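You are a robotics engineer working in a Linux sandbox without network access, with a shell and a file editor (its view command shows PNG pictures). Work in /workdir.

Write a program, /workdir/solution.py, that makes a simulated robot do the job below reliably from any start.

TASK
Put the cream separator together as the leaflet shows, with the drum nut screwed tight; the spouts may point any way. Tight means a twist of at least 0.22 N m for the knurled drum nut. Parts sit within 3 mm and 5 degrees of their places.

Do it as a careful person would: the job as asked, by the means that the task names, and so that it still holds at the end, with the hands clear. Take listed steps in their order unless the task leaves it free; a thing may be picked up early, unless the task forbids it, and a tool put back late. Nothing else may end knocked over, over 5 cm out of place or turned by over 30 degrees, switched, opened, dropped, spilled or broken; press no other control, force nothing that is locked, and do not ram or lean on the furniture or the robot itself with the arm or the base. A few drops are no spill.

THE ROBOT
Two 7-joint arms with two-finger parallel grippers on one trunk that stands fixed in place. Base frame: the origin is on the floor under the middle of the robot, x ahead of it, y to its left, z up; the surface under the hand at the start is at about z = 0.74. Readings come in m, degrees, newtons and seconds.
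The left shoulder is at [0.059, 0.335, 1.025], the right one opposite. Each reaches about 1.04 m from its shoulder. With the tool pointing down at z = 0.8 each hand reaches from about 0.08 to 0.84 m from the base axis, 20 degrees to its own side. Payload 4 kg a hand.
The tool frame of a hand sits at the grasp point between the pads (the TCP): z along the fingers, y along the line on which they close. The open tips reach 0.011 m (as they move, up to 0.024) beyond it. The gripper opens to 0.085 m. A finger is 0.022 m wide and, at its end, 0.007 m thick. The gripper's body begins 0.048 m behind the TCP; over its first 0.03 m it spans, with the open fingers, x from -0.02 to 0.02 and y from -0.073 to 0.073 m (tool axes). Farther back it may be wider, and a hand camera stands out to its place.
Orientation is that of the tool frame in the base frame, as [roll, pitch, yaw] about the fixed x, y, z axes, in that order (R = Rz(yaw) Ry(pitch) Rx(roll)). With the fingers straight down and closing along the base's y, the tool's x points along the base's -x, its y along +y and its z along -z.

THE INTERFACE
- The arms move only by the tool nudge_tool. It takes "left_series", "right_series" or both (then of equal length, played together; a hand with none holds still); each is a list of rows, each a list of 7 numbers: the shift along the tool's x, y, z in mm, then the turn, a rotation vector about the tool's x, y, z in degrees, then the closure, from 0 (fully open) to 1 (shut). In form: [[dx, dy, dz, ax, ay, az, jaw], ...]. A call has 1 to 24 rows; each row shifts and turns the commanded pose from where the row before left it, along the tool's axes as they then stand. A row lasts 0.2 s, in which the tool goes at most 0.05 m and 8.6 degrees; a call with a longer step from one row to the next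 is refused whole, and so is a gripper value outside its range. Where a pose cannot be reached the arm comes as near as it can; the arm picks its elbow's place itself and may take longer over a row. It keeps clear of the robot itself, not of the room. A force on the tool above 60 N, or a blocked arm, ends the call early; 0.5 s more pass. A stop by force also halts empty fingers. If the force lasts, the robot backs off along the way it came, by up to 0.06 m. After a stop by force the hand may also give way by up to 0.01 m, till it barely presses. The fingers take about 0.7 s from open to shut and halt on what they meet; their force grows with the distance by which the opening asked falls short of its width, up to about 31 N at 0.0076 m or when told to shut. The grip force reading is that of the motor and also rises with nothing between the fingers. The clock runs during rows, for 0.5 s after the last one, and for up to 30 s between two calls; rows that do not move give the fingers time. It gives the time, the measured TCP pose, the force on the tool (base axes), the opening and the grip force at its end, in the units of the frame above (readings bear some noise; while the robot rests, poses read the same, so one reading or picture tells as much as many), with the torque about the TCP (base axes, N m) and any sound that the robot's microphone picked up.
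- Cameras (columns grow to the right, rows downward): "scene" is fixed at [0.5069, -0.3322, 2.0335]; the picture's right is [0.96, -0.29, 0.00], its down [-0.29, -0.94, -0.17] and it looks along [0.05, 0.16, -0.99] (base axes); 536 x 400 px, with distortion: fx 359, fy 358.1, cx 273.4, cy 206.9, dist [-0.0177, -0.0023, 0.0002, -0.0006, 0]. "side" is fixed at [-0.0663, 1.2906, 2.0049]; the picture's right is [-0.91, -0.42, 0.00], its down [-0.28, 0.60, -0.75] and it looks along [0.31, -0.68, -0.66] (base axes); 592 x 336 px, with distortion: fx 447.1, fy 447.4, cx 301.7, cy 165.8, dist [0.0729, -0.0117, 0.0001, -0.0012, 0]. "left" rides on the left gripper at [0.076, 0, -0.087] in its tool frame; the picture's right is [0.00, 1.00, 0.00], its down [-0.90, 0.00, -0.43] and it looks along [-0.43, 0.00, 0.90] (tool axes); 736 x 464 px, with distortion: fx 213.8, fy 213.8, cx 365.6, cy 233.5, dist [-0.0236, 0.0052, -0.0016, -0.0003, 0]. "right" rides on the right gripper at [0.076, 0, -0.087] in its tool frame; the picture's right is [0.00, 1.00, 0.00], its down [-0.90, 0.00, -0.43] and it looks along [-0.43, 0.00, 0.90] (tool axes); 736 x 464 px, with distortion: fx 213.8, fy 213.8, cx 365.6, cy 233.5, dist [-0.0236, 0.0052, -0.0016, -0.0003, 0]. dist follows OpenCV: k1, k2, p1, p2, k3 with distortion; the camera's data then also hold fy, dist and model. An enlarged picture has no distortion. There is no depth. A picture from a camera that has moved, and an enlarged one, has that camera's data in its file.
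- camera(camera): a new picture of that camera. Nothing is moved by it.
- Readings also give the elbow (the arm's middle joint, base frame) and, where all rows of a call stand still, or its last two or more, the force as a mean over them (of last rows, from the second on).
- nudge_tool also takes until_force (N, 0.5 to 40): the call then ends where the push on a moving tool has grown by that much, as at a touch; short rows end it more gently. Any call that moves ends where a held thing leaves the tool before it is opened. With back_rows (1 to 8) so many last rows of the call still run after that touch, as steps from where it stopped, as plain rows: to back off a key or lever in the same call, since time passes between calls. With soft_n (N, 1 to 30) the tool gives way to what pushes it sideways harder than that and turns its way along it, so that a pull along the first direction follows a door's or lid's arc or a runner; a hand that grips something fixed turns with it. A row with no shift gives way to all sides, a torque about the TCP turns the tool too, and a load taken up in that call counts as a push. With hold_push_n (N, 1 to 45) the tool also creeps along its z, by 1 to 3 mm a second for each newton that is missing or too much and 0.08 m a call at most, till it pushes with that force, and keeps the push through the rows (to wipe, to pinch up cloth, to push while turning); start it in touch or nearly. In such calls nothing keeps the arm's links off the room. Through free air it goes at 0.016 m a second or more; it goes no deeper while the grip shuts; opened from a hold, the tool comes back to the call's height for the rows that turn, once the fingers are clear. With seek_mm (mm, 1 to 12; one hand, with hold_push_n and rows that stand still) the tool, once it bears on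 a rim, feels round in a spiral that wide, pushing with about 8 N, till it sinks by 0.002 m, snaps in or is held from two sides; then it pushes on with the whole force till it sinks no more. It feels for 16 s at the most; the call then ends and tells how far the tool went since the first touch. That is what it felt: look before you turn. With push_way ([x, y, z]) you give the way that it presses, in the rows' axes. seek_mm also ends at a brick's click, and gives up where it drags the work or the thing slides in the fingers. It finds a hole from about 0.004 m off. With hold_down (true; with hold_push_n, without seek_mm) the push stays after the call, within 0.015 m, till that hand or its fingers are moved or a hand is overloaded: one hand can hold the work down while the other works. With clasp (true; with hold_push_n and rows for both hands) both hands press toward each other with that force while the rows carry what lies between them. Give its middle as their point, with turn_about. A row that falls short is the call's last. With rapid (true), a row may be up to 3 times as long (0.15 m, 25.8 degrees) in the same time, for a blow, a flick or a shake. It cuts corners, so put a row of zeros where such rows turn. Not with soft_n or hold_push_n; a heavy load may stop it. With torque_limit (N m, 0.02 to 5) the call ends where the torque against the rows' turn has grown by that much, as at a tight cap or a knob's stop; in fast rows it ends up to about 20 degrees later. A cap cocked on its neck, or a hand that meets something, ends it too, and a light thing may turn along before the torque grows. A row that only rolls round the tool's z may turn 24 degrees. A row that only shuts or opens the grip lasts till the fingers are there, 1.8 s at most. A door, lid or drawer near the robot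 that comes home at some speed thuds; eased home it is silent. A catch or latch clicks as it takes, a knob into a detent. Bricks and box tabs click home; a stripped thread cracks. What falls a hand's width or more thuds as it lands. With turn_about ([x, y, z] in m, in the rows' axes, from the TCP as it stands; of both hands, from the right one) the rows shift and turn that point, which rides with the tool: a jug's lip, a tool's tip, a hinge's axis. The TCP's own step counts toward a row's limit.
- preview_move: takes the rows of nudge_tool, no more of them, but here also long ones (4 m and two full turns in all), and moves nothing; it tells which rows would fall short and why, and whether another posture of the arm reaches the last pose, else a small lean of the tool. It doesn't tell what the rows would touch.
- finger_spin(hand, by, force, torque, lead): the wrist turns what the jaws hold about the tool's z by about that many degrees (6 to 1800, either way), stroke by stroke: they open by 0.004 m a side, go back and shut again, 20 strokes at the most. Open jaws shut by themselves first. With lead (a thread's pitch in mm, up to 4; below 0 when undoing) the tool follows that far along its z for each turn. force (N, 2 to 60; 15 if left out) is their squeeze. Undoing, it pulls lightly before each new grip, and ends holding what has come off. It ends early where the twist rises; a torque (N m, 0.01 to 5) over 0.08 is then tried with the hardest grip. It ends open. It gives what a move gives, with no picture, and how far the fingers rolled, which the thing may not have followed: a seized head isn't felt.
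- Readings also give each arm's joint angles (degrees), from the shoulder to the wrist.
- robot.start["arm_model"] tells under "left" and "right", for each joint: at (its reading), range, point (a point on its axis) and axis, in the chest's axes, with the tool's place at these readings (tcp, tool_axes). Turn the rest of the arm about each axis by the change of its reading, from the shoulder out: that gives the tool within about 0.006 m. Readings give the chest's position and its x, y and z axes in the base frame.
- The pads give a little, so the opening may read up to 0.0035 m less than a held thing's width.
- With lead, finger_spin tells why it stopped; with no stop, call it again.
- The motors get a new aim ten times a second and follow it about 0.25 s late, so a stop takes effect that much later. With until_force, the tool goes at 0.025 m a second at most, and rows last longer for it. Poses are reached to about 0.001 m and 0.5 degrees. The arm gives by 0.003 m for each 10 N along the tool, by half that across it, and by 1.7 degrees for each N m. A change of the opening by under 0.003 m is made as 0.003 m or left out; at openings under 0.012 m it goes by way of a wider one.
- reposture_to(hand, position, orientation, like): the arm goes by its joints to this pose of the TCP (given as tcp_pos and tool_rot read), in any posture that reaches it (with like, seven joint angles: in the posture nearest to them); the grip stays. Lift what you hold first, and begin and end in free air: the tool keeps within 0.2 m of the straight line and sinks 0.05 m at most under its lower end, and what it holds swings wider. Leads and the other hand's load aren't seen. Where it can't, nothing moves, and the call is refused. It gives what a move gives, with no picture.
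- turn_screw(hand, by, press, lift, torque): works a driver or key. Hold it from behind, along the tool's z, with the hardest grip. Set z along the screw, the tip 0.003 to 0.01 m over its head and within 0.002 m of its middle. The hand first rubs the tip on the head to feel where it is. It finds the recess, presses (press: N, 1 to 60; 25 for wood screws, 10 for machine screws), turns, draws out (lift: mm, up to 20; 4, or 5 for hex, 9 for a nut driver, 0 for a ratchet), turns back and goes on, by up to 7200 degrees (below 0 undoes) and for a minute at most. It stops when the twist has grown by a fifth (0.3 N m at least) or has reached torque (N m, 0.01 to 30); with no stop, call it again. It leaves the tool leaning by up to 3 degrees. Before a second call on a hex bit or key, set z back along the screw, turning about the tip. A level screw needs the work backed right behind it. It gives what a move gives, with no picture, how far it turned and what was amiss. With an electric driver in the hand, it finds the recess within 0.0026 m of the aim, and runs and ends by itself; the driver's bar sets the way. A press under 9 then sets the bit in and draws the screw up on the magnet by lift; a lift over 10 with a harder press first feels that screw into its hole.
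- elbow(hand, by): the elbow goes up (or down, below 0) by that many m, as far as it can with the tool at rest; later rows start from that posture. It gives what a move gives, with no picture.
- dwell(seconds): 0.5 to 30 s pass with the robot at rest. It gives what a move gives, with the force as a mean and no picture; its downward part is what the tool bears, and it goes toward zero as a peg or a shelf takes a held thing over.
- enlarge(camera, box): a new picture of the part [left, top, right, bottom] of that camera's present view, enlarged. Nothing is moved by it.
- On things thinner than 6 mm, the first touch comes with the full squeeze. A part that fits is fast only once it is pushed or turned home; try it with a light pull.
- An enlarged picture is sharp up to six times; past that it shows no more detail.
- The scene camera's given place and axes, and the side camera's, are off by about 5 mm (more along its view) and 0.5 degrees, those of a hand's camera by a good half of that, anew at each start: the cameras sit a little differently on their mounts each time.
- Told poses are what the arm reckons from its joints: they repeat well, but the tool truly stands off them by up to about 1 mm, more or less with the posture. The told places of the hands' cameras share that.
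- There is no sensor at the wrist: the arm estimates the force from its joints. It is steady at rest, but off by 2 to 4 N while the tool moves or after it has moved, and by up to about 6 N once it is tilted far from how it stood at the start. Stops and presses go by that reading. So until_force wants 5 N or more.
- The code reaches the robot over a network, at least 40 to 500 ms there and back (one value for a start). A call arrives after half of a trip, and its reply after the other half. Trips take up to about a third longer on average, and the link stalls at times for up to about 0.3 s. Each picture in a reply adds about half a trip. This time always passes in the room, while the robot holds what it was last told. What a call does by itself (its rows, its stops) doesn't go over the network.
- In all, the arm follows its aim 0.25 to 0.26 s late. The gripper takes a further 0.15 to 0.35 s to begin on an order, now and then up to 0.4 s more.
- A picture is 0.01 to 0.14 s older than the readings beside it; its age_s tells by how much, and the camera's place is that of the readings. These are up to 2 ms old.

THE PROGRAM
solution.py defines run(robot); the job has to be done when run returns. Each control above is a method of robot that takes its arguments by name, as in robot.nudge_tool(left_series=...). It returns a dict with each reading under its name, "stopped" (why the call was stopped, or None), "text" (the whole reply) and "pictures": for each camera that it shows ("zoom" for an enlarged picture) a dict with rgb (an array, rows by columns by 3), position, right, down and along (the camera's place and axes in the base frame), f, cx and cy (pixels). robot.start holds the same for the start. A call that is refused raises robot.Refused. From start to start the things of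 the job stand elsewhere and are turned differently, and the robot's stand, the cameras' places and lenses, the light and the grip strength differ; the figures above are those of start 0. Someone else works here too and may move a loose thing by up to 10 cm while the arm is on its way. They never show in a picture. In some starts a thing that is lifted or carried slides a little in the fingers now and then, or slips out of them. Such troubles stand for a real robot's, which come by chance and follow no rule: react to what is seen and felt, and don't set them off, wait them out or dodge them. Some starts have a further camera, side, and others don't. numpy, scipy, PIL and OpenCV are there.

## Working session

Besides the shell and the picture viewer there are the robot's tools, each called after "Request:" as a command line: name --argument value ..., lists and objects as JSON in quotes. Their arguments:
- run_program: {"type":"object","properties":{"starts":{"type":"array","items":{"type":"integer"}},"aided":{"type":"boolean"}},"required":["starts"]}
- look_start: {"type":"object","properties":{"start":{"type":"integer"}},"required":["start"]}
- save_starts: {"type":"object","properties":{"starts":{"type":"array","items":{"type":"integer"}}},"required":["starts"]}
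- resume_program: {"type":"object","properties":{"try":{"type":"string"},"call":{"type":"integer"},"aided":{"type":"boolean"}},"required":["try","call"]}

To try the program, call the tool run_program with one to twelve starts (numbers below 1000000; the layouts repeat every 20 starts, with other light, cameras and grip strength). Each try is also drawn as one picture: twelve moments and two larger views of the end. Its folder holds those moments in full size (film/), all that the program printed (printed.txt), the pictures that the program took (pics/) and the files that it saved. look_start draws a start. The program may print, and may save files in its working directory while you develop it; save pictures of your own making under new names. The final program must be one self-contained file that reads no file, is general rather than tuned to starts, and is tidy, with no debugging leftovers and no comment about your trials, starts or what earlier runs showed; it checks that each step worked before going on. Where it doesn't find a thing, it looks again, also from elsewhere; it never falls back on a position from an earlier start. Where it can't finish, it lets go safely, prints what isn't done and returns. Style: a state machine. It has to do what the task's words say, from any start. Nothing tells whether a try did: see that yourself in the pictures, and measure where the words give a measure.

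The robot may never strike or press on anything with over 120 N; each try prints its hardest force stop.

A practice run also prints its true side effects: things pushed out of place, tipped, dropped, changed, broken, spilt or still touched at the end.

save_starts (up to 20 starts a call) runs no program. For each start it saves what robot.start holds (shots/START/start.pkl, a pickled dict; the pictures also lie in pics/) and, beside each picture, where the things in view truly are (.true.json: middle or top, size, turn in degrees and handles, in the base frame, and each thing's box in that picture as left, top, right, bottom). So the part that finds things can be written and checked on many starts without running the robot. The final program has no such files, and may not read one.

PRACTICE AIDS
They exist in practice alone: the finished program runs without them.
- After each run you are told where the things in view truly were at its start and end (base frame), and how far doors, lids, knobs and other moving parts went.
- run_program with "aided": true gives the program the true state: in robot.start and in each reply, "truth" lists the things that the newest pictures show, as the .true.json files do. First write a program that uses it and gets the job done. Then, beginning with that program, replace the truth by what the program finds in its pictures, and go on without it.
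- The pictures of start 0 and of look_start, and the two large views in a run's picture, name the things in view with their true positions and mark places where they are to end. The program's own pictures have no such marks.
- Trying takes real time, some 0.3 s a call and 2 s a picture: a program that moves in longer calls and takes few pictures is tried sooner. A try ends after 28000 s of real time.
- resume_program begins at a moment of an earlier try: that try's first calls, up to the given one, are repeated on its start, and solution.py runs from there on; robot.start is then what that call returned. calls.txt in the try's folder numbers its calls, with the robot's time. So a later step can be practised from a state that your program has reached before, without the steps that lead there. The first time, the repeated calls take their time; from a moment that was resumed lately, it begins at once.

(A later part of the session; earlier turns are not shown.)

```bash
cd /workdir && cat src/35_find.py src/40_plan.py
```

```text
FIELD = np.array([[0.15, -0.85], [1.15, 0.65]])
# Lowest and highest tint of each paint, counted from that of the table's wood.
PAINTS = {"red": ((0.5, -9), (9, 9)), "orange": ((0.25, -9), (0.95, 0.1)),
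          "yellow": ((-0.35, -9), (0.25, -0.2)), "brass": ((-0.4, -9), (0.6, -0.07)),
          "wood": ((-0.2, -0.2), (0.2, 0.25)), "grey": ((-0.65, 0.15), (0.0, 0.9)),
          "blue": ((-9, 0.7), (-0.55, 9))}


class Plan:
    """A view redrawn as a map of the plane at a height; rows run along x and columns along y."""
    CELL = 1.5 * MM

    def __init__(self, view, height=TABLE):
        self.view, self.height, self.eye = view, height, view.camera()[0]
        place, axes = view.camera()
        corners = np.array([[0, 0], [1, 0], [0, 1], [1, 1]]) * view.rgb.shape[1::-1]
        rays = unit(np.c_[(corners - view.centre) / view.focal, np.ones(4)] @ axes)
        ends = place[:2] + rays[:, :2] * (place[2] - height) / np.maximum(-rays[:, 2:], 0.3)
        self.corner = np.maximum(ends.min(axis=0), FIELD[0] - 0.1)
        size = np.maximum((np.minimum(ends.max(axis=0), FIELD[1] + 0.1) - self.corner) / self.CELL, 9)
        pixels = view.project(self.point(np.indices(size.astype(int)).transpose(1, 2, 0)))
        self.rgb = cv2.remap(view.rgb, np.float32(pixels), None, cv2.INTER_LINEAR,
                             borderMode=cv2.BORDER_REPLICATE)
        self.open = sample(view.open, pixels)[..., 0]
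        self.field = edge_field(self.rgb)[1] * self.open[..., None]

    def point(self, cells):
        flat = self.corner + cells * self.CELL
        return np.concatenate([flat, np.full_like(flat[..., :1], self.height)], axis=-1)

    def peaks(self, score, least, apart):
        size = int(apart / self.CELL) | 1
        top = (score >= cv2.dilate(score, np.ones((size, size), np.uint8))) & (score > least)
        cells = np.argwhere(top)
        return cells[np.argsort(-score[top])]

    def round_things(self, shape, rise, most):
        """Likely places of a shape that stands `rise` over the plane."""
        score = np.zeros(self.open.shape, np.float32)
        nadir = (self.eye[:2] - self.corner) / self.CELL
        for radius, height in shape.circles:
            scale = 1 / (1 - (rise + height) / (self.eye[2] - self.height))
            cells = radius * scale / self.CELL
            row, column = np.indices((2 * int(cells + 3) + 1,) * 2) - int(cells + 3)
            band = np.exp(-(np.hypot(row, column) - cells) ** 2 / 1.5)
            kernel = doubled(unit(np.dstack([column, row]))) * (band / band.sum())[..., None]
            match = sum(cv2.filter2D(self.field[..., k], -1, kernel[..., k],
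                                     borderType=cv2.BORDER_CONSTANT) for k in range(2))
            warp = np.c_[np.eye(2) * scale, nadir[::-1] * (1 - scale)]
            score += cv2.warpAffine(cv2.dilate(match, np.ones((3, 3), np.uint8)), warp,
                                    match.shape[::-1], flags=cv2.INTER_LINEAR | cv2.WARP_INVERSE_MAP)
        score = cv2.GaussianBlur(score / len(shape.circles), (0, 0), 1.0)
        return [self.point(cell) + rise * UP for cell in self.peaks(score, 0.17, 0.03)[:most]]

    def stencil(self, image, inside, outside, headings, least):
        """Scores, places and headings at which an image is high inside a pattern and low outside."""
        half = int(abs(np.vstack([inside, outside])).max() * 1.45 / self.CELL) + 2
        image, scores = np.float32(np.where(self.open, image, 0.5)), []
        for heading in headings:
            kernel = np.zeros((2 * half + 1,) * 2, np.float32)
            for points, weight in ((inside, 1.0), (outside, -1.0)):
                cells = np.round(points @ turn(heading * UP)[:2, :2].T / self.CELL).astype(int) + half
                np.add.at(kernel, tuple(cells.T), weight / len(points))
            scores.append(cv2.filter2D(image, -1, kernel) * self.open)
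        best, which = np.max(scores, axis=0), np.argmax(scores, axis=0)
        return [(best[tuple(cell)], self.point(cell), headings[which[tuple(cell)]])
                for cell in self.peaks(best, least, 0.1)[:3]]


def patch(x0, x1, y0, y1):
    """Points all over a rectangle that is given in mm."""
    return np.mgrid[x0:x1 + 0.1:1.5, y0:y1 + 0.1:1.5].reshape(2, -1).T * MM


def tint(rgb):
    """Redness and blueness of colours, whatever their brightness."""
    light = np.log(np.float32(rgb) + 8)
    return light[..., ::2] - light[..., 1:2]


def off_paint(view, thing):
    """How far a thing's colour in a view is from its paint; a glaring face tells less."""
    radius, height, name = thing.shape.paint
    points = thing.to_base(ring(radius * MM, height * MM, 24)[0])
    points = points[view.shows(points, [thing])]
    if len(points) < 4:
        return 1.0
    colour = view.colour(points)
    shade = tint(colour) - view.arm.wood
    return np.linalg.norm(shade - np.clip(shade, *PAINTS[name])) * (0.3 if colour.max() > 250 else 1)


def merit(sighting):
    return sighting.count * (sighting.support - 0.6)


def sight_round_things(plan, shape, rises, others=()):
    """All sightings in a plan of an upright shape that stands at one of some heights."""
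    sightings = []
    for rise in rises:
        for place in plan.round_things(shape, rise, 12 if shape is DISC else 3):
            if np.all((place[:2] > FIELD[0]) & (place[:2] < FIELD[1])):
                seen = Sighting(plan.view, [Thing(shape, place)], others, spread(1.5, 1.5, 2))
                whole = len(shape.edges(seen.thing.to_own(plan.eye))[0])
                seen.support -= off_paint(plan.view, seen.thing)
                if seen.support > 0.68 and seen.count > 0.4 * whole:
                    seen.height = place[2]
                    sightings.append(seen)
    return sightings


def lying_tap(middle, heading):
    """The tap on the table, where it rests on collar and head; `heading` is from head to tip."""
    along = unit(-level(heading) - 0.055 * UP)
    across = unit(np.cross(along, UP))
    place = np.array([*middle[:2], TABLE + 9.6 * MM]) - TAP_MIDDLE * along
    return Thing(TAP, place, np.stack([np.cross(across, along), across, along], axis=1))


def sight_taps(view, others=()):
    """All sightings of the lying tap, a dark T on a lighter ground."""
    plan, sightings = Plan(view, TABLE + 10 * MM), []
    light = np.float32(plan.rgb.max(axis=-1))
    dark = np.clip(1.6 - 2 * light / (np.median(light[plan.open > 0]) + 1), 0, 1)
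    inside = np.vstack([patch(-59, -45, -19, 19), patch(-43, 58, -3, 3), patch(40, 56, -6, 6)])
    outside = np.vstack([patch(-33, 30, 12, 18), patch(-33, 30, -18, -12), patch(-72, -69, -19, 19)])
    for score, middle, heading in plan.stencil(dark, inside, outside, np.arange(0, 360, 8), 0.5):
        seen = Sighting(view, [lying_tap(middle, heading)], others, spread(2, 2, about_z=3), middle)
        seen.support = (seen.support + 2 * score) / 3 + 0.05
        if seen.support > 0.72 and seen.count > 45:
            sightings.append(seen)
    return sightings


def with_nozzle_found(view, thing):
    """A spout turned so that its nozzle lies on the strip that is least like wood."""
    tip = thing.shape.boxes[0, 1, 0] / MM
    inside = patch(70, tip - 4, -8, 8)
    outside = np.vstack([patch(74, tip, 21, 24), patch(74, tip, -24, -21)])
    turns = turn(np.arange(0, 360, 3)[:, None] * UP)

    def unlike_wood(flat):
        points = thing.place + np.c_[flat, np.full(len(flat), 0.014)] @ turns.transpose(0, 2, 1)
        pixels = view.project(points)
        unlike = np.linalg.norm(tint(sample(view.rgb, pixels)) - view.arm.wood, axis=-1)
        return np.where(sample(view.open, pixels)[..., 0], np.minimum(unlike, 0.4), 0.15).mean(axis=1)

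    score = unlike_wood(inside) - unlike_wood(outside)
    return Thing(thing.shape, thing.place, turns[score.argmax()]), score.max()


def wood_tint(plans):
    """The commonest warm tint in some plans."""
    tints = np.vstack([tint(plan.rgb[plan.open > 0][::5]) for plan in plans])
    counts, reds, blues = np.histogram2d(*tints.T, bins=45, range=[[0, 0.9], [-1.2, -0.3]])
    red, blue = np.unravel_index(cv2.GaussianBlur(counts, (0, 0), 1.5).argmax(), counts.shape)
    return np.array([reds[red], blues[blue]]) + 0.01


def sight_leaflet(view):
    """The leaflet, found by the pale strip along its foot; None if the view doesn't show it."""
    plan = Plan(view)
    pale = np.clip((tint(plan.rgb) - view.arm.wood) @ [-0.5, 1.0] / 0.45, 0, 1)
    ends = np.vstack([patch(2, 14, 222, 280), patch(2, 14, -280, -222)])
    outside = np.vstack([patch(-14, -3, -205, 205), ends, ends, ends])
    for _, place, heading in plan.stencil(pale, patch(2, 14, -205, 205), outside,
                                          np.arange(-30, 31, 2), 0.62):
        return Thing(LEAFLET, place, turn(heading * UP) @ turn([0, 30, 0]))
    return None


def drying_board(cones):
    """The board with its three by three pegs, from the cones that are on it."""
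    places = np.array([cone.place for cone in cones]) * [1, 1, 0]
    gaps = (places[:, None] - places).reshape(-1, 3)
    gaps = gaps[abs(np.linalg.norm(gaps, axis=1) - PEG_PITCH) < 0.005]
    axes = turn(heading_of(level(4 * heading_of(gaps)).sum(axis=0)) / 4 * UP)
    return [Thing(PEG, place + TABLE * UP, axes) for place in places]


def apart(a, b):
    return float(np.linalg.norm((a.place - b.place)[:2]))


def sort_out(sightings):
    """Groups the sightings by thing, best first, and drops those whose room a better one takes."""
    groups, kept = [], []
    for seen in sorted(sightings, key=merit, reverse=True):
        for group in groups:
            if group[0].thing.shape is seen.thing.shape and apart(group[0].thing, seen.thing) < 0.015:
                group.append(seen)
                break
        else:
            groups.append([seen])
    for group in sorted(groups, key=lambda group: -sum(map(merit, group))):
        thing, rivals = group[0].thing, [other[0].thing for other in kept]
        if sum(rival.shape is thing.shape for rival in rivals) < max(ORDER.count(thing.shape), 1) and all(
                apart(thing, rival) > 0.7 * (thing.shape.radius + rival.shape.radius) for rival in rivals):
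            kept.append(group)
    return kept


def calibrate(arm, groups):
    """Finds how a hand camera sits, from groups of sightings of one resting thing each."""
    groups = [[s for s in group if s.view.arm is arm] for group in groups]
    groups = [group for group in groups if group]
    views = list({id(s.view): s.view for group in groups for s in group}.values())
    doubt = np.r_[spread(3, 3, 3, 0.3, 0.3, 0.3), np.tile([0.5 * MM], 3 * len(views)),
                  np.tile([0.02, 0.02, 0.5 * MM], len(groups))]
    normal, right = np.eye(len(doubt)), np.zeros(len(doubt))
    for number, group in enumerate(groups):
        for seen in group:
            points = seen.points + [*group[0].thing.place[:2], seen.height]

            def misses(change):
                pixels = seen.view.project(points + change[6:], change[:6])
                return seen.targets - (pixels * seen.normals).sum(-1)

            now = misses(np.zeros(9))
            slopes = np.array([(now - misses(step)) / 1e-4 for step in np.eye(9) * 1e-4])
            own = np.r_[0:6, 6 + 3 * views.index(seen.view) + np.arange(3),
                        6 + 3 * (len(views) + number) + np.arange(3)]
            slopes = np.vstack([slopes, slopes[6:]]) * doubt[own, None]
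            normal[np.ix_(own, own)] += slopes @ slopes.T
            right[own] += slopes @ now
    arm.mount = (np.linalg.solve(normal, right) * doubt)[:6]
# ---------------------------------------------------------------- planning

class Terrain:
    """The heights of what stands on the table, and the walls behind it and to its right."""
    CELL = 2 * MM
    CORNER = np.array([-0.1, -1.1])

    def __init__(self, things, walls):
        self.heights, self.grown = np.full((750, 1000), TABLE, np.float32), {}
        for thing in things:
            cloud = thing.to_base(thing.shape.cloud)
            np.maximum.at(self.heights, self.cells(cloud), np.float32(cloud[:, 2]))
        self.walls = walls

    def cells(self, points):
        cells = np.int32((points[..., :2] - self.CORNER) / self.CELL)
        return np.clip(cells[..., 0], 0, 749), np.clip(cells[..., 1], 0, 999)

    def lack(self, points, beside, below):
        """By how much each set of points must rise to keep these margins, given in mm."""
        if beside not in self.grown:
            size = 2 * round(beside * MM / self.CELL) + 1
            form = cv2.MORPH_ELLIPSE if size < 20 else cv2.MORPH_RECT
            self.grown[beside] = cv2.dilate(self.heights, cv2.getStructuringElement(form, (size, size)))
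        return (self.grown[beside][self.cells(points)] + below * MM - points[..., 2]).max(axis=-1)

    def walled(self, points):
        return ((points[..., 0] > self.walls[0]) | (points[..., 1] < self.walls[1])).any(axis=-1)


def posed(points, places, axes):
    return places[..., None, :] + points @ np.swapaxes(axes, -1, -2)


def burden(arm, terrain, places, axes, openings, headroom, drop=0.0):
    """How awkward tool poses are (infinitely so if impossible), and by how much they must rise.

    The pads are at the first opening and the rest at the second. The arm has to reach
    `headroom` higher as well, and a pose may rise by `drop` to come clear.
    """
    ease = np.minimum(arm.ease(places, axes), arm.ease(places + headroom * UP, axes))
    cost, rise, near = np.full(len(places), np.inf), np.zeros(len(places)), ease > 0
    if near.any():
        pads = posed(hand_points(openings[0])[0], places[near], axes[near])
        body = posed(hand_points(openings[1])[1], places[near], axes[near])
        forearm = terrain.lack(arm.forearm(places[near], axes[near]), 45, 60)
        lack = np.max([terrain.lack(pads, 2, 1), terrain.lack(body, 4, 3), forearm], axis=0).clip(0)
        tight = 0.4 * (terrain.lack(pads, 8, 1) > lack + MM) + 0.8 * (terrain.lack(body, 14, 9) > lack)
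        roll = arm.posture(places[near], axes[near])[3]
        value = tight + 40 * lack + 3 * (1 - np.minimum(ease[near], 1)) ** 2 + (roll / 130) ** 2
        cost[near] = np.where((lack > drop + 0.3 * MM) | terrain.walled(body), np.inf, value)
        rise[near] = lack
    return cost, rise


class Grip:
    """How a shape is taken. All arguments are in mm.

    The pads close to `width` on the point at `height`, which is on the axis or else on the wall
    at radius `rim`. They reach up to `depth` past that point but stay above `floor`, and open
    by `gap` to come and go. The part may be let go up to `drop` over its seat. From `entry`
    over its seat on, it has to be lined up exactly. A soft part is pressed in by `squeeze` only.
    On the seat the hand must be free to turn by `sweep` degrees to both sides.
    """

    def __init__(self, width, height, floor, depth, gap, entry, rim=0, drop=0, squeeze=99, sweep=0):
        self.width, self.height, self.floor, self.depth, self.entry, self.rim, self.drop = (
            np.array([width, height, floor, depth, entry, rim, drop]) * MM)
        self.opening = min((width + gap) * MM, FULL_OPENING)
        self.closed, self.sweep = max(width - squeeze, 0) * MM, sweep
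        self.loose = min(self.opening, self.width + 10 * MM)

    def fits(self, reading):
        """Whether an opening reads as it does on the part; the pads give a little."""
        return max(self.width - 4.5 * MM, self.width / 2) < reading < self.width + 2.5 * MM

    def loads(self, shape):
        """The ways to hold the upright shape: its pose in the tool frame, and the tool's lean."""
        for lean in (0, 10, 20, 30, 40, 50, 58, -10, -20):
            axes, angle = attitude(0, lean), np.radians(abs(lean))
            depth = min(self.depth, (self.height - self.floor - 0.011 * np.sin(angle)) / np.cos(angle))
            if depth < 2.5 * MM:
                continue
            for side in (-1, 1) if self.rim else (0,):
                place = (self.height * UP + side * self.rim * axes[:, 1]
                         + (depth - tip_reach(self.width)) * axes[:, 2])
                yield Thing(shape, np.zeros(3)).seen_from(place, axes), lean


GRIPS = {
    DRUM_BASE: Grip(16, height=62, floor=40, depth=16, gap=24, entry=9, sweep=45),
    DISTRIBUTOR: Grip(23, height=38, floor=20, depth=15, gap=20, entry=83),
    DISC: Grip(57, height=0.5, floor=-11, depth=6, gap=16, entry=42, drop=30),
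    PARTING_CONE: Grip(34, height=23, floor=14, depth=7, gap=18, entry=26, squeeze=2),
    HOOD: Grip(75, height=33, floor=18, depth=8, gap=10, entry=18),
    NUT: Grip(33.5, height=12, floor=3, depth=10, gap=18, entry=14, sweep=45),
    SKIM_SPOUT: Grip(4.5, height=29, floor=19, depth=8, gap=8.5, entry=7, rim=62.5),
    CREAM_SPOUT: Grip(4.5, height=28, floor=13, depth=12, gap=9.5, entry=7, rim=62),
    CHAMBER: Grip(4.5, height=61, floor=42, depth=14, gap=14, entry=7, rim=62),
    FLOAT: Grip(52, height=14, floor=4, depth=8, gap=16, entry=6, drop=4),
    BOWL: Grip(4.5, height=89, floor=66, depth=16, gap=20, entry=7, rim=98),
    TAP: Grip(42, height=112.4, floor=0, depth=0, gap=18, entry=18),
}
STEM_GRIPS = [Grip(8.4, height, floor=0, depth=0, gap=14, entry=0) for height in (36, 46, 56, 68, 80, 88)]
HEADINGS = np.arange(-180.0, 180.0, 5.0)


class Move:
    """A way to bring a part to its seat, or to a `spot` on the table.

    `load` is the part's pose in the tool frame, and `put` the tool's axes at the end.
    """

    def __init__(self, cost, arm, grip, load, put, spot=None):
        self.cost, self.arm, self.grip = cost, arm, grip
        self.load, self.put, self.spot = load, put, spot


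def holding(thing, load):
    """The tool's pose at which a load is where a thing is."""
    axes = thing.axes @ load.axes.T
    return thing.place - axes @ load.place, axes


def seat_burden(arm, load, axes, goal, terrain, top):
    grip = GRIPS[load.shape]
    return burden(arm, terrain, goal - axes @ load.place, axes, (grip.width + 4 * MM, grip.loose),
                  top + 0.015 - goal[2], grip.drop)[0]


def upright_moves(arm, part, goal, terrains, top):
    """The best move for each way of holding an upright part."""
    grip = GRIPS[part.shape]
    for load, lean in grip.loads(part.shape):
        axes = attitude(HEADINGS, lean)
        places = part.place - axes @ load.place
        take = burden(arm, terrains[0], places, axes, (grip.opening,) * 2, 0.08)[0]
        if np.isinf(take).all():
            continue
        put, span = seat_burden(arm, load, axes, goal, terrains[1], top), grip.sweep // 5
        put = np.max([np.roll(put, k) for k in range(-span, span + 1)], axis=0)
        total = take[:, None] + put + abs(wrap(HEADINGS[:, None] - HEADINGS)) / 400
        first, second = np.unravel_index(total.argmin(), total.shape)
        yield Move(total[first, second] + abs(lean) / 50 + 0.3 * (lean < 0), arm, grip,
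                   part.seen_from(places[first], axes[first]), axes[second])


def tap_load(grip, heading, lean):
    """The lying tap in a tool that has it between the pads; heading 0 is toward the tip."""
    tap, axes, slant = lying_tap((0, 0), 0), attitude(heading, lean), np.sin(np.radians(lean))
    tips = tap.to_base(grip.height * UP) + 0.0105 * slant * level(heading)
    tips[2] = TABLE + 2 * MM + 0.011 * abs(slant)
    return tap.seen_from(tips - tip_reach(grip.width) * axes[:, 2], axes)


def tap_moves(arms, tap, goal, terrains):
    """Moves that stand the tap in its socket, or else first lay it down where that can be done.

    The first terrain is the present one, the second the one in which the bowl is on.
    """
    middles = np.mgrid[0.42:0.74:0.04, -0.48:0.4:0.04].reshape(2, -1).T
    spots = [lying_tap(middle, heading) for middle in middles for heading in range(-120, 121, 15)]
    lack = terrains[0].lack(np.array([spot.to_base(TAP.probe) for spot in spots]), 30, 0)
    taps = [tap] + [spot for spot, rise in zip(spots, lack) if rise < 2 * MM]
    places, turns = np.array([t.place for t in taps]), np.array([t.axes for t in taps])

    def costs(arm, terrain, grip, load, which=slice(None)):
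        axes = turns[which] @ load.axes.T
        return burden(arm, terrain, places[which] - axes @ load.place, axes, (grip.opening,) * 2, 0.06)[0]

    onward, grip = np.full(len(taps), np.inf), GRIPS[TAP]
    for arm, lean in product(arms, (45, 50, 55)):
        load, axes = tap_load(grip, 0, lean), attitude(HEADINGS, lean - 93)
        put = seat_burden(arm, load, axes, goal, terrains[1], goal[2] + 0.11)
        total = costs(arm, terrains[1], grip, load) + put.min()
        onward = np.minimum(onward, total)
        yield Move(total[0], arm, grip, load, axes[put.argmin()])
    onward += np.linalg.norm(places - tap.place, axis=1)
    good = 1 + np.argsort(onward[1:])[:300]
    for arm, grip, heading, lean in product(arms, STEM_GRIPS, (0, 180), range(-24, 49, 12)):
        load = tap_load(grip, heading, lean)
        take = costs(arm, terrains[0], grip, load, [0])[0]
        if len(good) and np.isfinite(take):
            total = take + costs(arm, terrains[0], grip, load, good) + onward[good] + abs(lean) / 50
            spot = taps[good[total.argmin()]]
            yield Move(total.min() + 1.5, arm, grip, load, holding(spot, load)[1], spot)


def arch(arm, terrain, points, start, end, bulge):
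    """Tool poses from over one pose to over another, as low as keeps the hand's points clear.

    The wrist's angles change evenly on the way, so that it meets none of their limits.
    `bulge` takes the wrist aside (x, y) and bends it (twist, bend) in the middle of the way.
    """
    def need(places, turns):
        return places[:, 2] + np.maximum(terrain.lack(posed(points, places, turns), 14, 14),
                                         terrain.lack(arm.forearm(places, turns), 45, 65))

    ends, end_axes = np.array([start[0], end[0]]), np.array([start[1], end[1]])
    wrists, *angles = arm.posture(ends, end_axes)
    length = max(np.linalg.norm(wrists[1] - wrists[0]), np.linalg.norm(ends[1] - ends[0]))
    count = int((length + 2 * np.linalg.norm(bulge[:2])) / 0.04
                + (abs(np.diff(angles)).max() + 2 * np.linalg.norm(bulge[2:])) / 12) + 2
    hump = np.sin(np.linspace(0, np.pi, count))[:, None]
    wrists = np.linspace(*wrists, count) + hump * [*bulge[:2], 0]
    out = (wrists - arm.shoulder) * [1, 1, 0]
    radii = np.linalg.norm(out, axis=1, keepdims=True)
    wrists += unit(out) * np.maximum(min(radii[0, 0], radii[-1, 0], 0.3) - radii, 0)
    for _ in range(3):
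        angles = np.transpose(arm.posture(wrists[[0, -1]] + WRIST_TO_TCP * end_axes[..., 2], end_axes)[1:])
        places, turns = arm.poses(wrists, np.linspace(*angles, count) + hump * [*bulge[2:], 0])
        needs, between = need(places, turns), (places[1:] + places[:-1]) / 2
        steps = np.max([needs[:-1], needs[1:], need(between, turns[1:]), need(between, turns[:-1])], axis=0)
        needs = np.max([np.r_[steps, 0], np.r_[0, steps], places[:, 2]], axis=0)
        needs = np.minimum(np.maximum.accumulate(needs), np.maximum.accumulate(needs[::-1])[::-1])
        wrists[:, 2] += needs - places[:, 2]
        places[:, 2] = needs
    return places, turns


def route(arm, terrain, start, end, openings, load):
    """Waypoints of an arch that the arm can follow, or None if there is none."""
    points = np.vstack([part for opening in openings for part in hand_points(opening)])
    if load:
        points = np.vstack([points, load.to_base(load.shape.probe)])
    ends = min(arm.ease(*start), arm.ease(*end))
    random, best = np.random.default_rng(0), (-np.inf, np.zeros(4), None)
    for number in range(90):
        bulge = random.normal(size=4) * [0.1, 0.14, 25, 20] * min(number, 1)
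        bulge = bulge if number < 45 else best[1] + bulge / 3
        places, turns = arch(arm, terrain, points, start, end, bulge)
        ease = arm.ease(places, turns).min() - terrain.walled(posed(points, places[1:-1], turns[1:-1])).any()
        best = max(best, (ease, bulge, list(zip(places, turns))), key=lambda option: option[0])
        if ease > min(0.3, ends - 0.1):
            break
    return best[2] if best[0] > min(-0.05, ends - 0.1) else None
```

```bash
cd /workdir && sed -n 1,290p src/50_job.py
```

```text
# ---------------------------------------------------------------- the job

# Camera place, heading and lean of each view of the table.
SURVEY = {
    "left": [(0.5, 0.25, 1.21, 0, 0), (0.62, 0.2, 1.21, 0, 25), (0.5, 0.22, 1.08, -70, 5),
             (0.46, 0.28, 1.08, 60, 5)],
    "right": [(0.5, -0.52, 1.21, 0, 0), (0.62, -0.52, 1.21, 0, 25), (0.62, -0.15, 1.21, 0, 25),
              (0.5, -0.15, 1.21, 0, 0), (0.52, -0.2, 1.12, 75, 5), (0.52, -0.3, 1.12, -60, 5)],
}
PITCH, TIGHT = 2 * MM, 0.32
PATIENCE = 7


class State(Enum):
    SURVEY = auto()
    CHOOSE = auto()
    TAKE = auto()
    CARRY = auto()
    LAY = auto()
    FIT = auto()
    CHECK = auto()
    SEARCH = auto()
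    RECOVER = auto()
    FINISH = auto()
    END = auto()


def camera_pose(x, y, z, heading, lean):
    axes = attitude(heading, lean)
    return np.array([x, y, z]) - axes @ CAMERA_PLACE, axes


def surroundings(things, margin=0.008):
    """Points round the visible edges of things, for a picture that takes them all in."""
    points = np.vstack([thing.to_base(thing.shape.probe) for thing in things])
    return np.vstack([points + offset for offset in margin * level(np.arange(0.0, 360.0, 90.0))])


class Job:
    """The state machine: each state is a method that returns the next state."""

    def __init__(self, robot):
        self.robot, self.readings = robot, dict(robot.start)
        self.arms = [Arm(robot, self.readings, side) for side in HANDS]
        self.stack, self.loose, self.fixed = [], [], []
        self.walls = FIELD[1, 0], FIELD[0, 1]
        self.part = self.move = None
        self.lost_at, self.stack_lost = np.array([0.55, -0.1, TABLE]), False
        self.troubles = []

    def run(self, state=State.SURVEY):
        while state is not State.END:
            try:
                state = getattr(self, state.name.lower())()
            except (Trouble, self.robot.Refused) as trouble:
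                self.troubles.append(str(trouble))
                state = State.RECOVER if len(self.troubles) < 2 * PATIENCE else State.END

    # ---- what is known of the table

    def things(self, without=()):
        return [t for t in (*self.stack, *self.loose, *self.fixed) if t not in without]

    def terrain(self, without=()):
        return Terrain(self.things(without), self.walls)

    def near(self, thing, without=()):
        """The things that may hide a part of this one."""
        return [t for t in self.things([thing, *without]) if apart(t, thing) < 0.22 and len(t.shape.circles)]

    def seat(self, shape=None):
        """Where the foot of a part, or of the next, belongs: on the axis of the part that guides it."""
        shape, height = STEPS[ORDER.index(shape) if shape else len(self.stack)]
        guide = self.stack[-1]
        if shape in (DISC, PARTING_CONE):
            guide = self.stack[ORDER.index(DISTRIBUTOR)]
        elif shape in (HOOD, NUT):
            guide = self.stack[ORDER.index(DRUM_BASE)]
        elif shape is SKIM_SPOUT:
            guide = self.stack[0]
        elif shape is BOWL:
            guide = self.stack[ORDER.index(CHAMBER)]
        return np.array([*guide.place[:2], TABLE + height * MM])

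    def stack_top(self):
        return max(thing.place[2] + thing.shape.height for thing in self.stack)

    def shift_stack(self, shift):
        for thing in self.stack:
            thing.place[:2] += shift[:2]

    def missing(self):
        """The shapes of which not all are known."""
        known = [thing.shape for thing in self.things()] + [arm.load.shape for arm in self.arms if arm.load]
        return [shape for shape in dict.fromkeys(ORDER) if known.count(shape) < ORDER.count(shape)]

    def rim(self):
        """The highest wide part of the separator."""
        return max(self.stack, key=lambda thing: (thing.shape.radius > 0.06, thing.place[2]))

    def forget(self, thing):
        self.lost_at = thing.middle
        self.loose = [other for other in self.loose if other is not thing]

    # ---- moving

    def rest_pose(self, arm):
        return np.array([0.33, 0.5 * arm.outward, 1.13]), attitude(30 * arm.outward, 0)

    def travel(self, arm, place, axes, step=0.045):
        """Takes the tool over a pose by a clear way; it ends as low as is clear of everything."""
        waypoints = route(arm, self.terrain(), (arm.place, arm.axes), (place, axes),
                          (arm.opening, arm.width), arm.load)
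        if waypoints is None:
            raise Trouble(f"the {arm.side} arm has no clear way")
        stopped = arm.move(*waypoints, step=step)
        if stopped:
            raise Trouble(f"the {arm.side} arm was stopped on its way: {stopped}")
        if abs(arm.swivel()) > 35:
            arm.call("elbow", hand=arm.side, by=0.2)
        distance, angle = arm.miss(*waypoints[-1])
        if distance > 0.004 or angle > 2:
            arm.move(waypoints[-1], step=step)
            distance, angle = arm.miss(*waypoints[-1])
        if distance > 0.006 or angle > 3:
            raise Trouble(f"the {arm.side} arm fell short")

    def park(self, arm):
        if arm.miss(*self.rest_pose(arm))[0] > 0.05:
            self.travel(arm, *self.rest_pose(arm))

    def make_room_for(self, arm):
        for other in self.arms:
            if other is not arm:
                self.park(other)

    def feel_down(self, arm, place, axes, force=8.0, slow=0.012):
        """Lines the tool up over a pose and lowers it there; tells whether a touch ended that."""
        height = arm.place[2] - place[2]
        lined = (place + max(height - 0.002, 0) * UP, axes)
        close = (place + np.clip(height - 0.002, 0, slow) * UP, axes)
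        poses = [*line((arm.place, arm.axes), lined, 0.003, 1.0), *line(lined, close, 0.02),
                 *line(close, (place, axes), 0.002)]
        return arm.play(arm.rows(poses), until_force=force) is not None

    def rise(self, arm, height, step=0.02):
        stopped = arm.move((arm.place + height * UP, arm.axes), step=step)
        if stopped:
            raise Trouble(f"the {arm.side} hand was stopped as it rose: {stopped}")

    # ---- states

    def survey(self):
        """Looks the table over, finds all things, and learns how the hand cameras sit."""
        left, right = self.arms
        right.repose(*self.rest_pose(right))
        left.repose(*camera_pose(*SURVEY["left"][0]))
        plans = []
        for arm in self.arms:
            for pose in SURVEY[arm.side]:
                self.travel(arm, *camera_pose(*pose))
                plans.append(Plan(arm.look()))
            arm.wood = wood_tint([plan for plan in plans if plan.view.arm is arm])
            if arm is left:
                self.park(arm)
        shapes = [shape for shape in dict.fromkeys([*ORDER, STAND]) if shape is not TAP]
        groups = sort_out([seen for plan in plans for shape in shapes for seen in sight_round_things(
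            plan, shape, [PEG_SHELF if shape in (DISC, PARTING_CONE) else 0.0])])
        for arm in self.arms:
            calibrate(arm, groups)
        groups += sort_out([seen for plan in plans for seen in sight_taps(plan.view)])
        for group in groups:
            self.enter(group)
        self.fixed += drying_board([thing for thing in self.loose if thing.shape in (DISC, PARTING_CONE)])
        leaflet = next(filter(None, (sight_leaflet(plan.view) for plan in plans[1:])), None)
        if leaflet:
            self.fixed.append(leaflet)
        cloud = np.vstack([thing.to_base(thing.shape.probe) for thing in self.things()])
        self.walls = (cloud[:, 0].max() + 0.02, cloud[:, 1].min() - 0.05)
        return State.CHOOSE

    def enter(self, group):
        """Notes the thing of a group of sightings."""
        seen, shape = group[0], group[0].thing.shape
        thing = seen.thing
        if shape is not TAP:
            start = Thing(shape, [*thing.place[:2], seen.height])
            thing = Sighting(seen.view, [start], [], spread(4, 4)).thing
        if shape in (SKIM_SPOUT, CREAM_SPOUT):
            thing = max((with_nozzle_found(s.view, s.thing) for s in group), key=lambda pair: pair[1])[0]
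            thing.place = np.array([*thing.place[:2], seen.height])
        {MOTOR: self.stack, STAND: self.fixed}.get(shape, self.loose).append(thing)

    def choose(self):
        """Picks the next part, and the hand and the grip for it."""
        if len(self.stack) == len(STEPS):
            return State.FINISH
        shape = ORDER[len(self.stack)]
        if shape is BOWL and TAP not in self.missing() and not self.troubles:
            # A tap that the seated bowl would put out of reach is moved beforehand.
            self.part = next(thing for thing in self.loose if thing.shape is TAP)
            self.move = self.best_move(self.part)
            if self.move and self.move.spot:
                return State.TAKE
        parts = [thing for thing in self.loose if thing.shape is shape]
        if not parts:
            return State.SEARCH
        for part in sorted(parts, key=lambda part: apart(part, self.stack[0])):
            self.part, self.move = part, self.best_move(part)
            if self.move:
                return State.TAKE
        raise Trouble(f"no hand can bring the {shape.name} to its place")

    def best_move(self, part):
        """The least awkward move of a part for which the arm also finds its way."""
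        around = self.things([part])
        now = then = Terrain(around, self.walls)
        if part.shape is TAP:
            then = Terrain([thing for thing in around if thing.shape is not BOWL]
                           + [Thing(BOWL, self.seat(BOWL))], self.walls)
            goal = self.seat(TAP)
            moves = list(tap_moves(self.arms, part, goal, (now, then)))
        else:
            if part.shape in NOZZLES:
                now = Terrain([*around, Thing(NOZZLES[part.shape], part.place, part.axes)], self.walls)
            goal = self.seat()
            moves = [move for arm in self.arms
                     for move in upright_moves(arm, part, goal, (now, then), self.stack_top())]
        for move in moves:
            move.cost += 0.4 * (move.arm.miss(*self.rest_pose(move.arm))[0] < 0.05)
        for move in sorted(moves, key=lambda move: move.cost)[:8]:
            arm, load, (place, axes) = move.arm, move.load, holding(part, move.load)
            end = holding(move.spot, load) if move.spot else (goal - move.put @ load.place, move.put)
            if np.isfinite(move.cost) and route(arm, now if move.spot else then, (place + 0.012 * UP, axes),
                                                end, [move.grip.width], load):
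                return move
        return None

    def see_part(self, arm, doubt):
        """Measures the part where it rests, to within `doubt` mm."""
        part, view = self.part, arm.look(surroundings([self.part]))
        doubt = spread(doubt, doubt, 0.5, about_z=doubt * (part.shape is TAP))
        seen = Sighting(view, [part], self.near(part), doubt, part.middle)
        if seen.support < 0.62 or seen.count < 30:
            self.forget(part)
            raise Trouble(f"the {part.shape.name} is not where it was")
        part.place[:2], part.axes = seen.thing.place[:2], seen.thing.axes

    def take(self):
        """Goes to the part, measures it on the way down, and grips it."""
        arm, part, load, grip = self.move.arm, self.part, self.move.load, self.move.grip
        self.make_room_for(arm)
        arm.opening = grip.opening
        place, axes = holding(part, load)
        self.travel(arm, place + 0.03 * UP, axes)
        self.see_part(arm, 4)
        if self.feel_down(arm, *holding(part, load), slow=0.0):
            raise Trouble(f"the fingers met something on their way to the {part.shape.name}")
        self.see_part(arm, 2)
        place, axes = holding(part, load)
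        if abs((place - arm.place) @ axes[:, 1]) > 0.7 * MM or arm.miss(place, axes)[0] > 1.5 * MM:
            arm.move((place, axes))
        arm.grip(grip.closed)
        if not grip.fits(arm.width):
            raise Trouble(f"the grip on the {part.shape.name} reads {arm.width:.4f} m")
        arm.load = part.seen_from(arm.place, arm.axes)
        self.loose.remove(part)
        return State.CARRY

    def seated_pose(self, arm, axes):
        """The tool's pose, turned about as `axes`, at which the load stands upright on its seat."""
        axes = swing(axes @ arm.load.axes[:, 2], UP) @ axes
        return self.seat() - axes @ arm.load.place, axes

    def carry(self):
        """Lifts the part and brings it over the separator."""
        arm = self.move.arm
        threaded = apart(arm.held, self.stack[0]) < 0.01
        self.rise(arm, max(0.012, threaded * (self.move.grip.entry + 0.012 - self.gap(arm))), step=0.004)
        if self.move.spot:
            self.travel(arm, *holding(self.move.spot, arm.load), step=0.03)
            return State.LAY
        place, axes = self.seated_pose(arm, self.move.put)
        if self.part.shape is BOWL:
            # Over its seat the bowl hides the separator, so that is measured from beside it.
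            aside = np.array([*self.seat()[:2], place[2]])
            if arm.ease(aside + 0.03 * UP, axes) > 0:
                self.travel(arm, aside, axes, step=0.03)
                self.measure(arm, 1.5)
                place, axes = self.seated_pose(arm, self.move.put)
```

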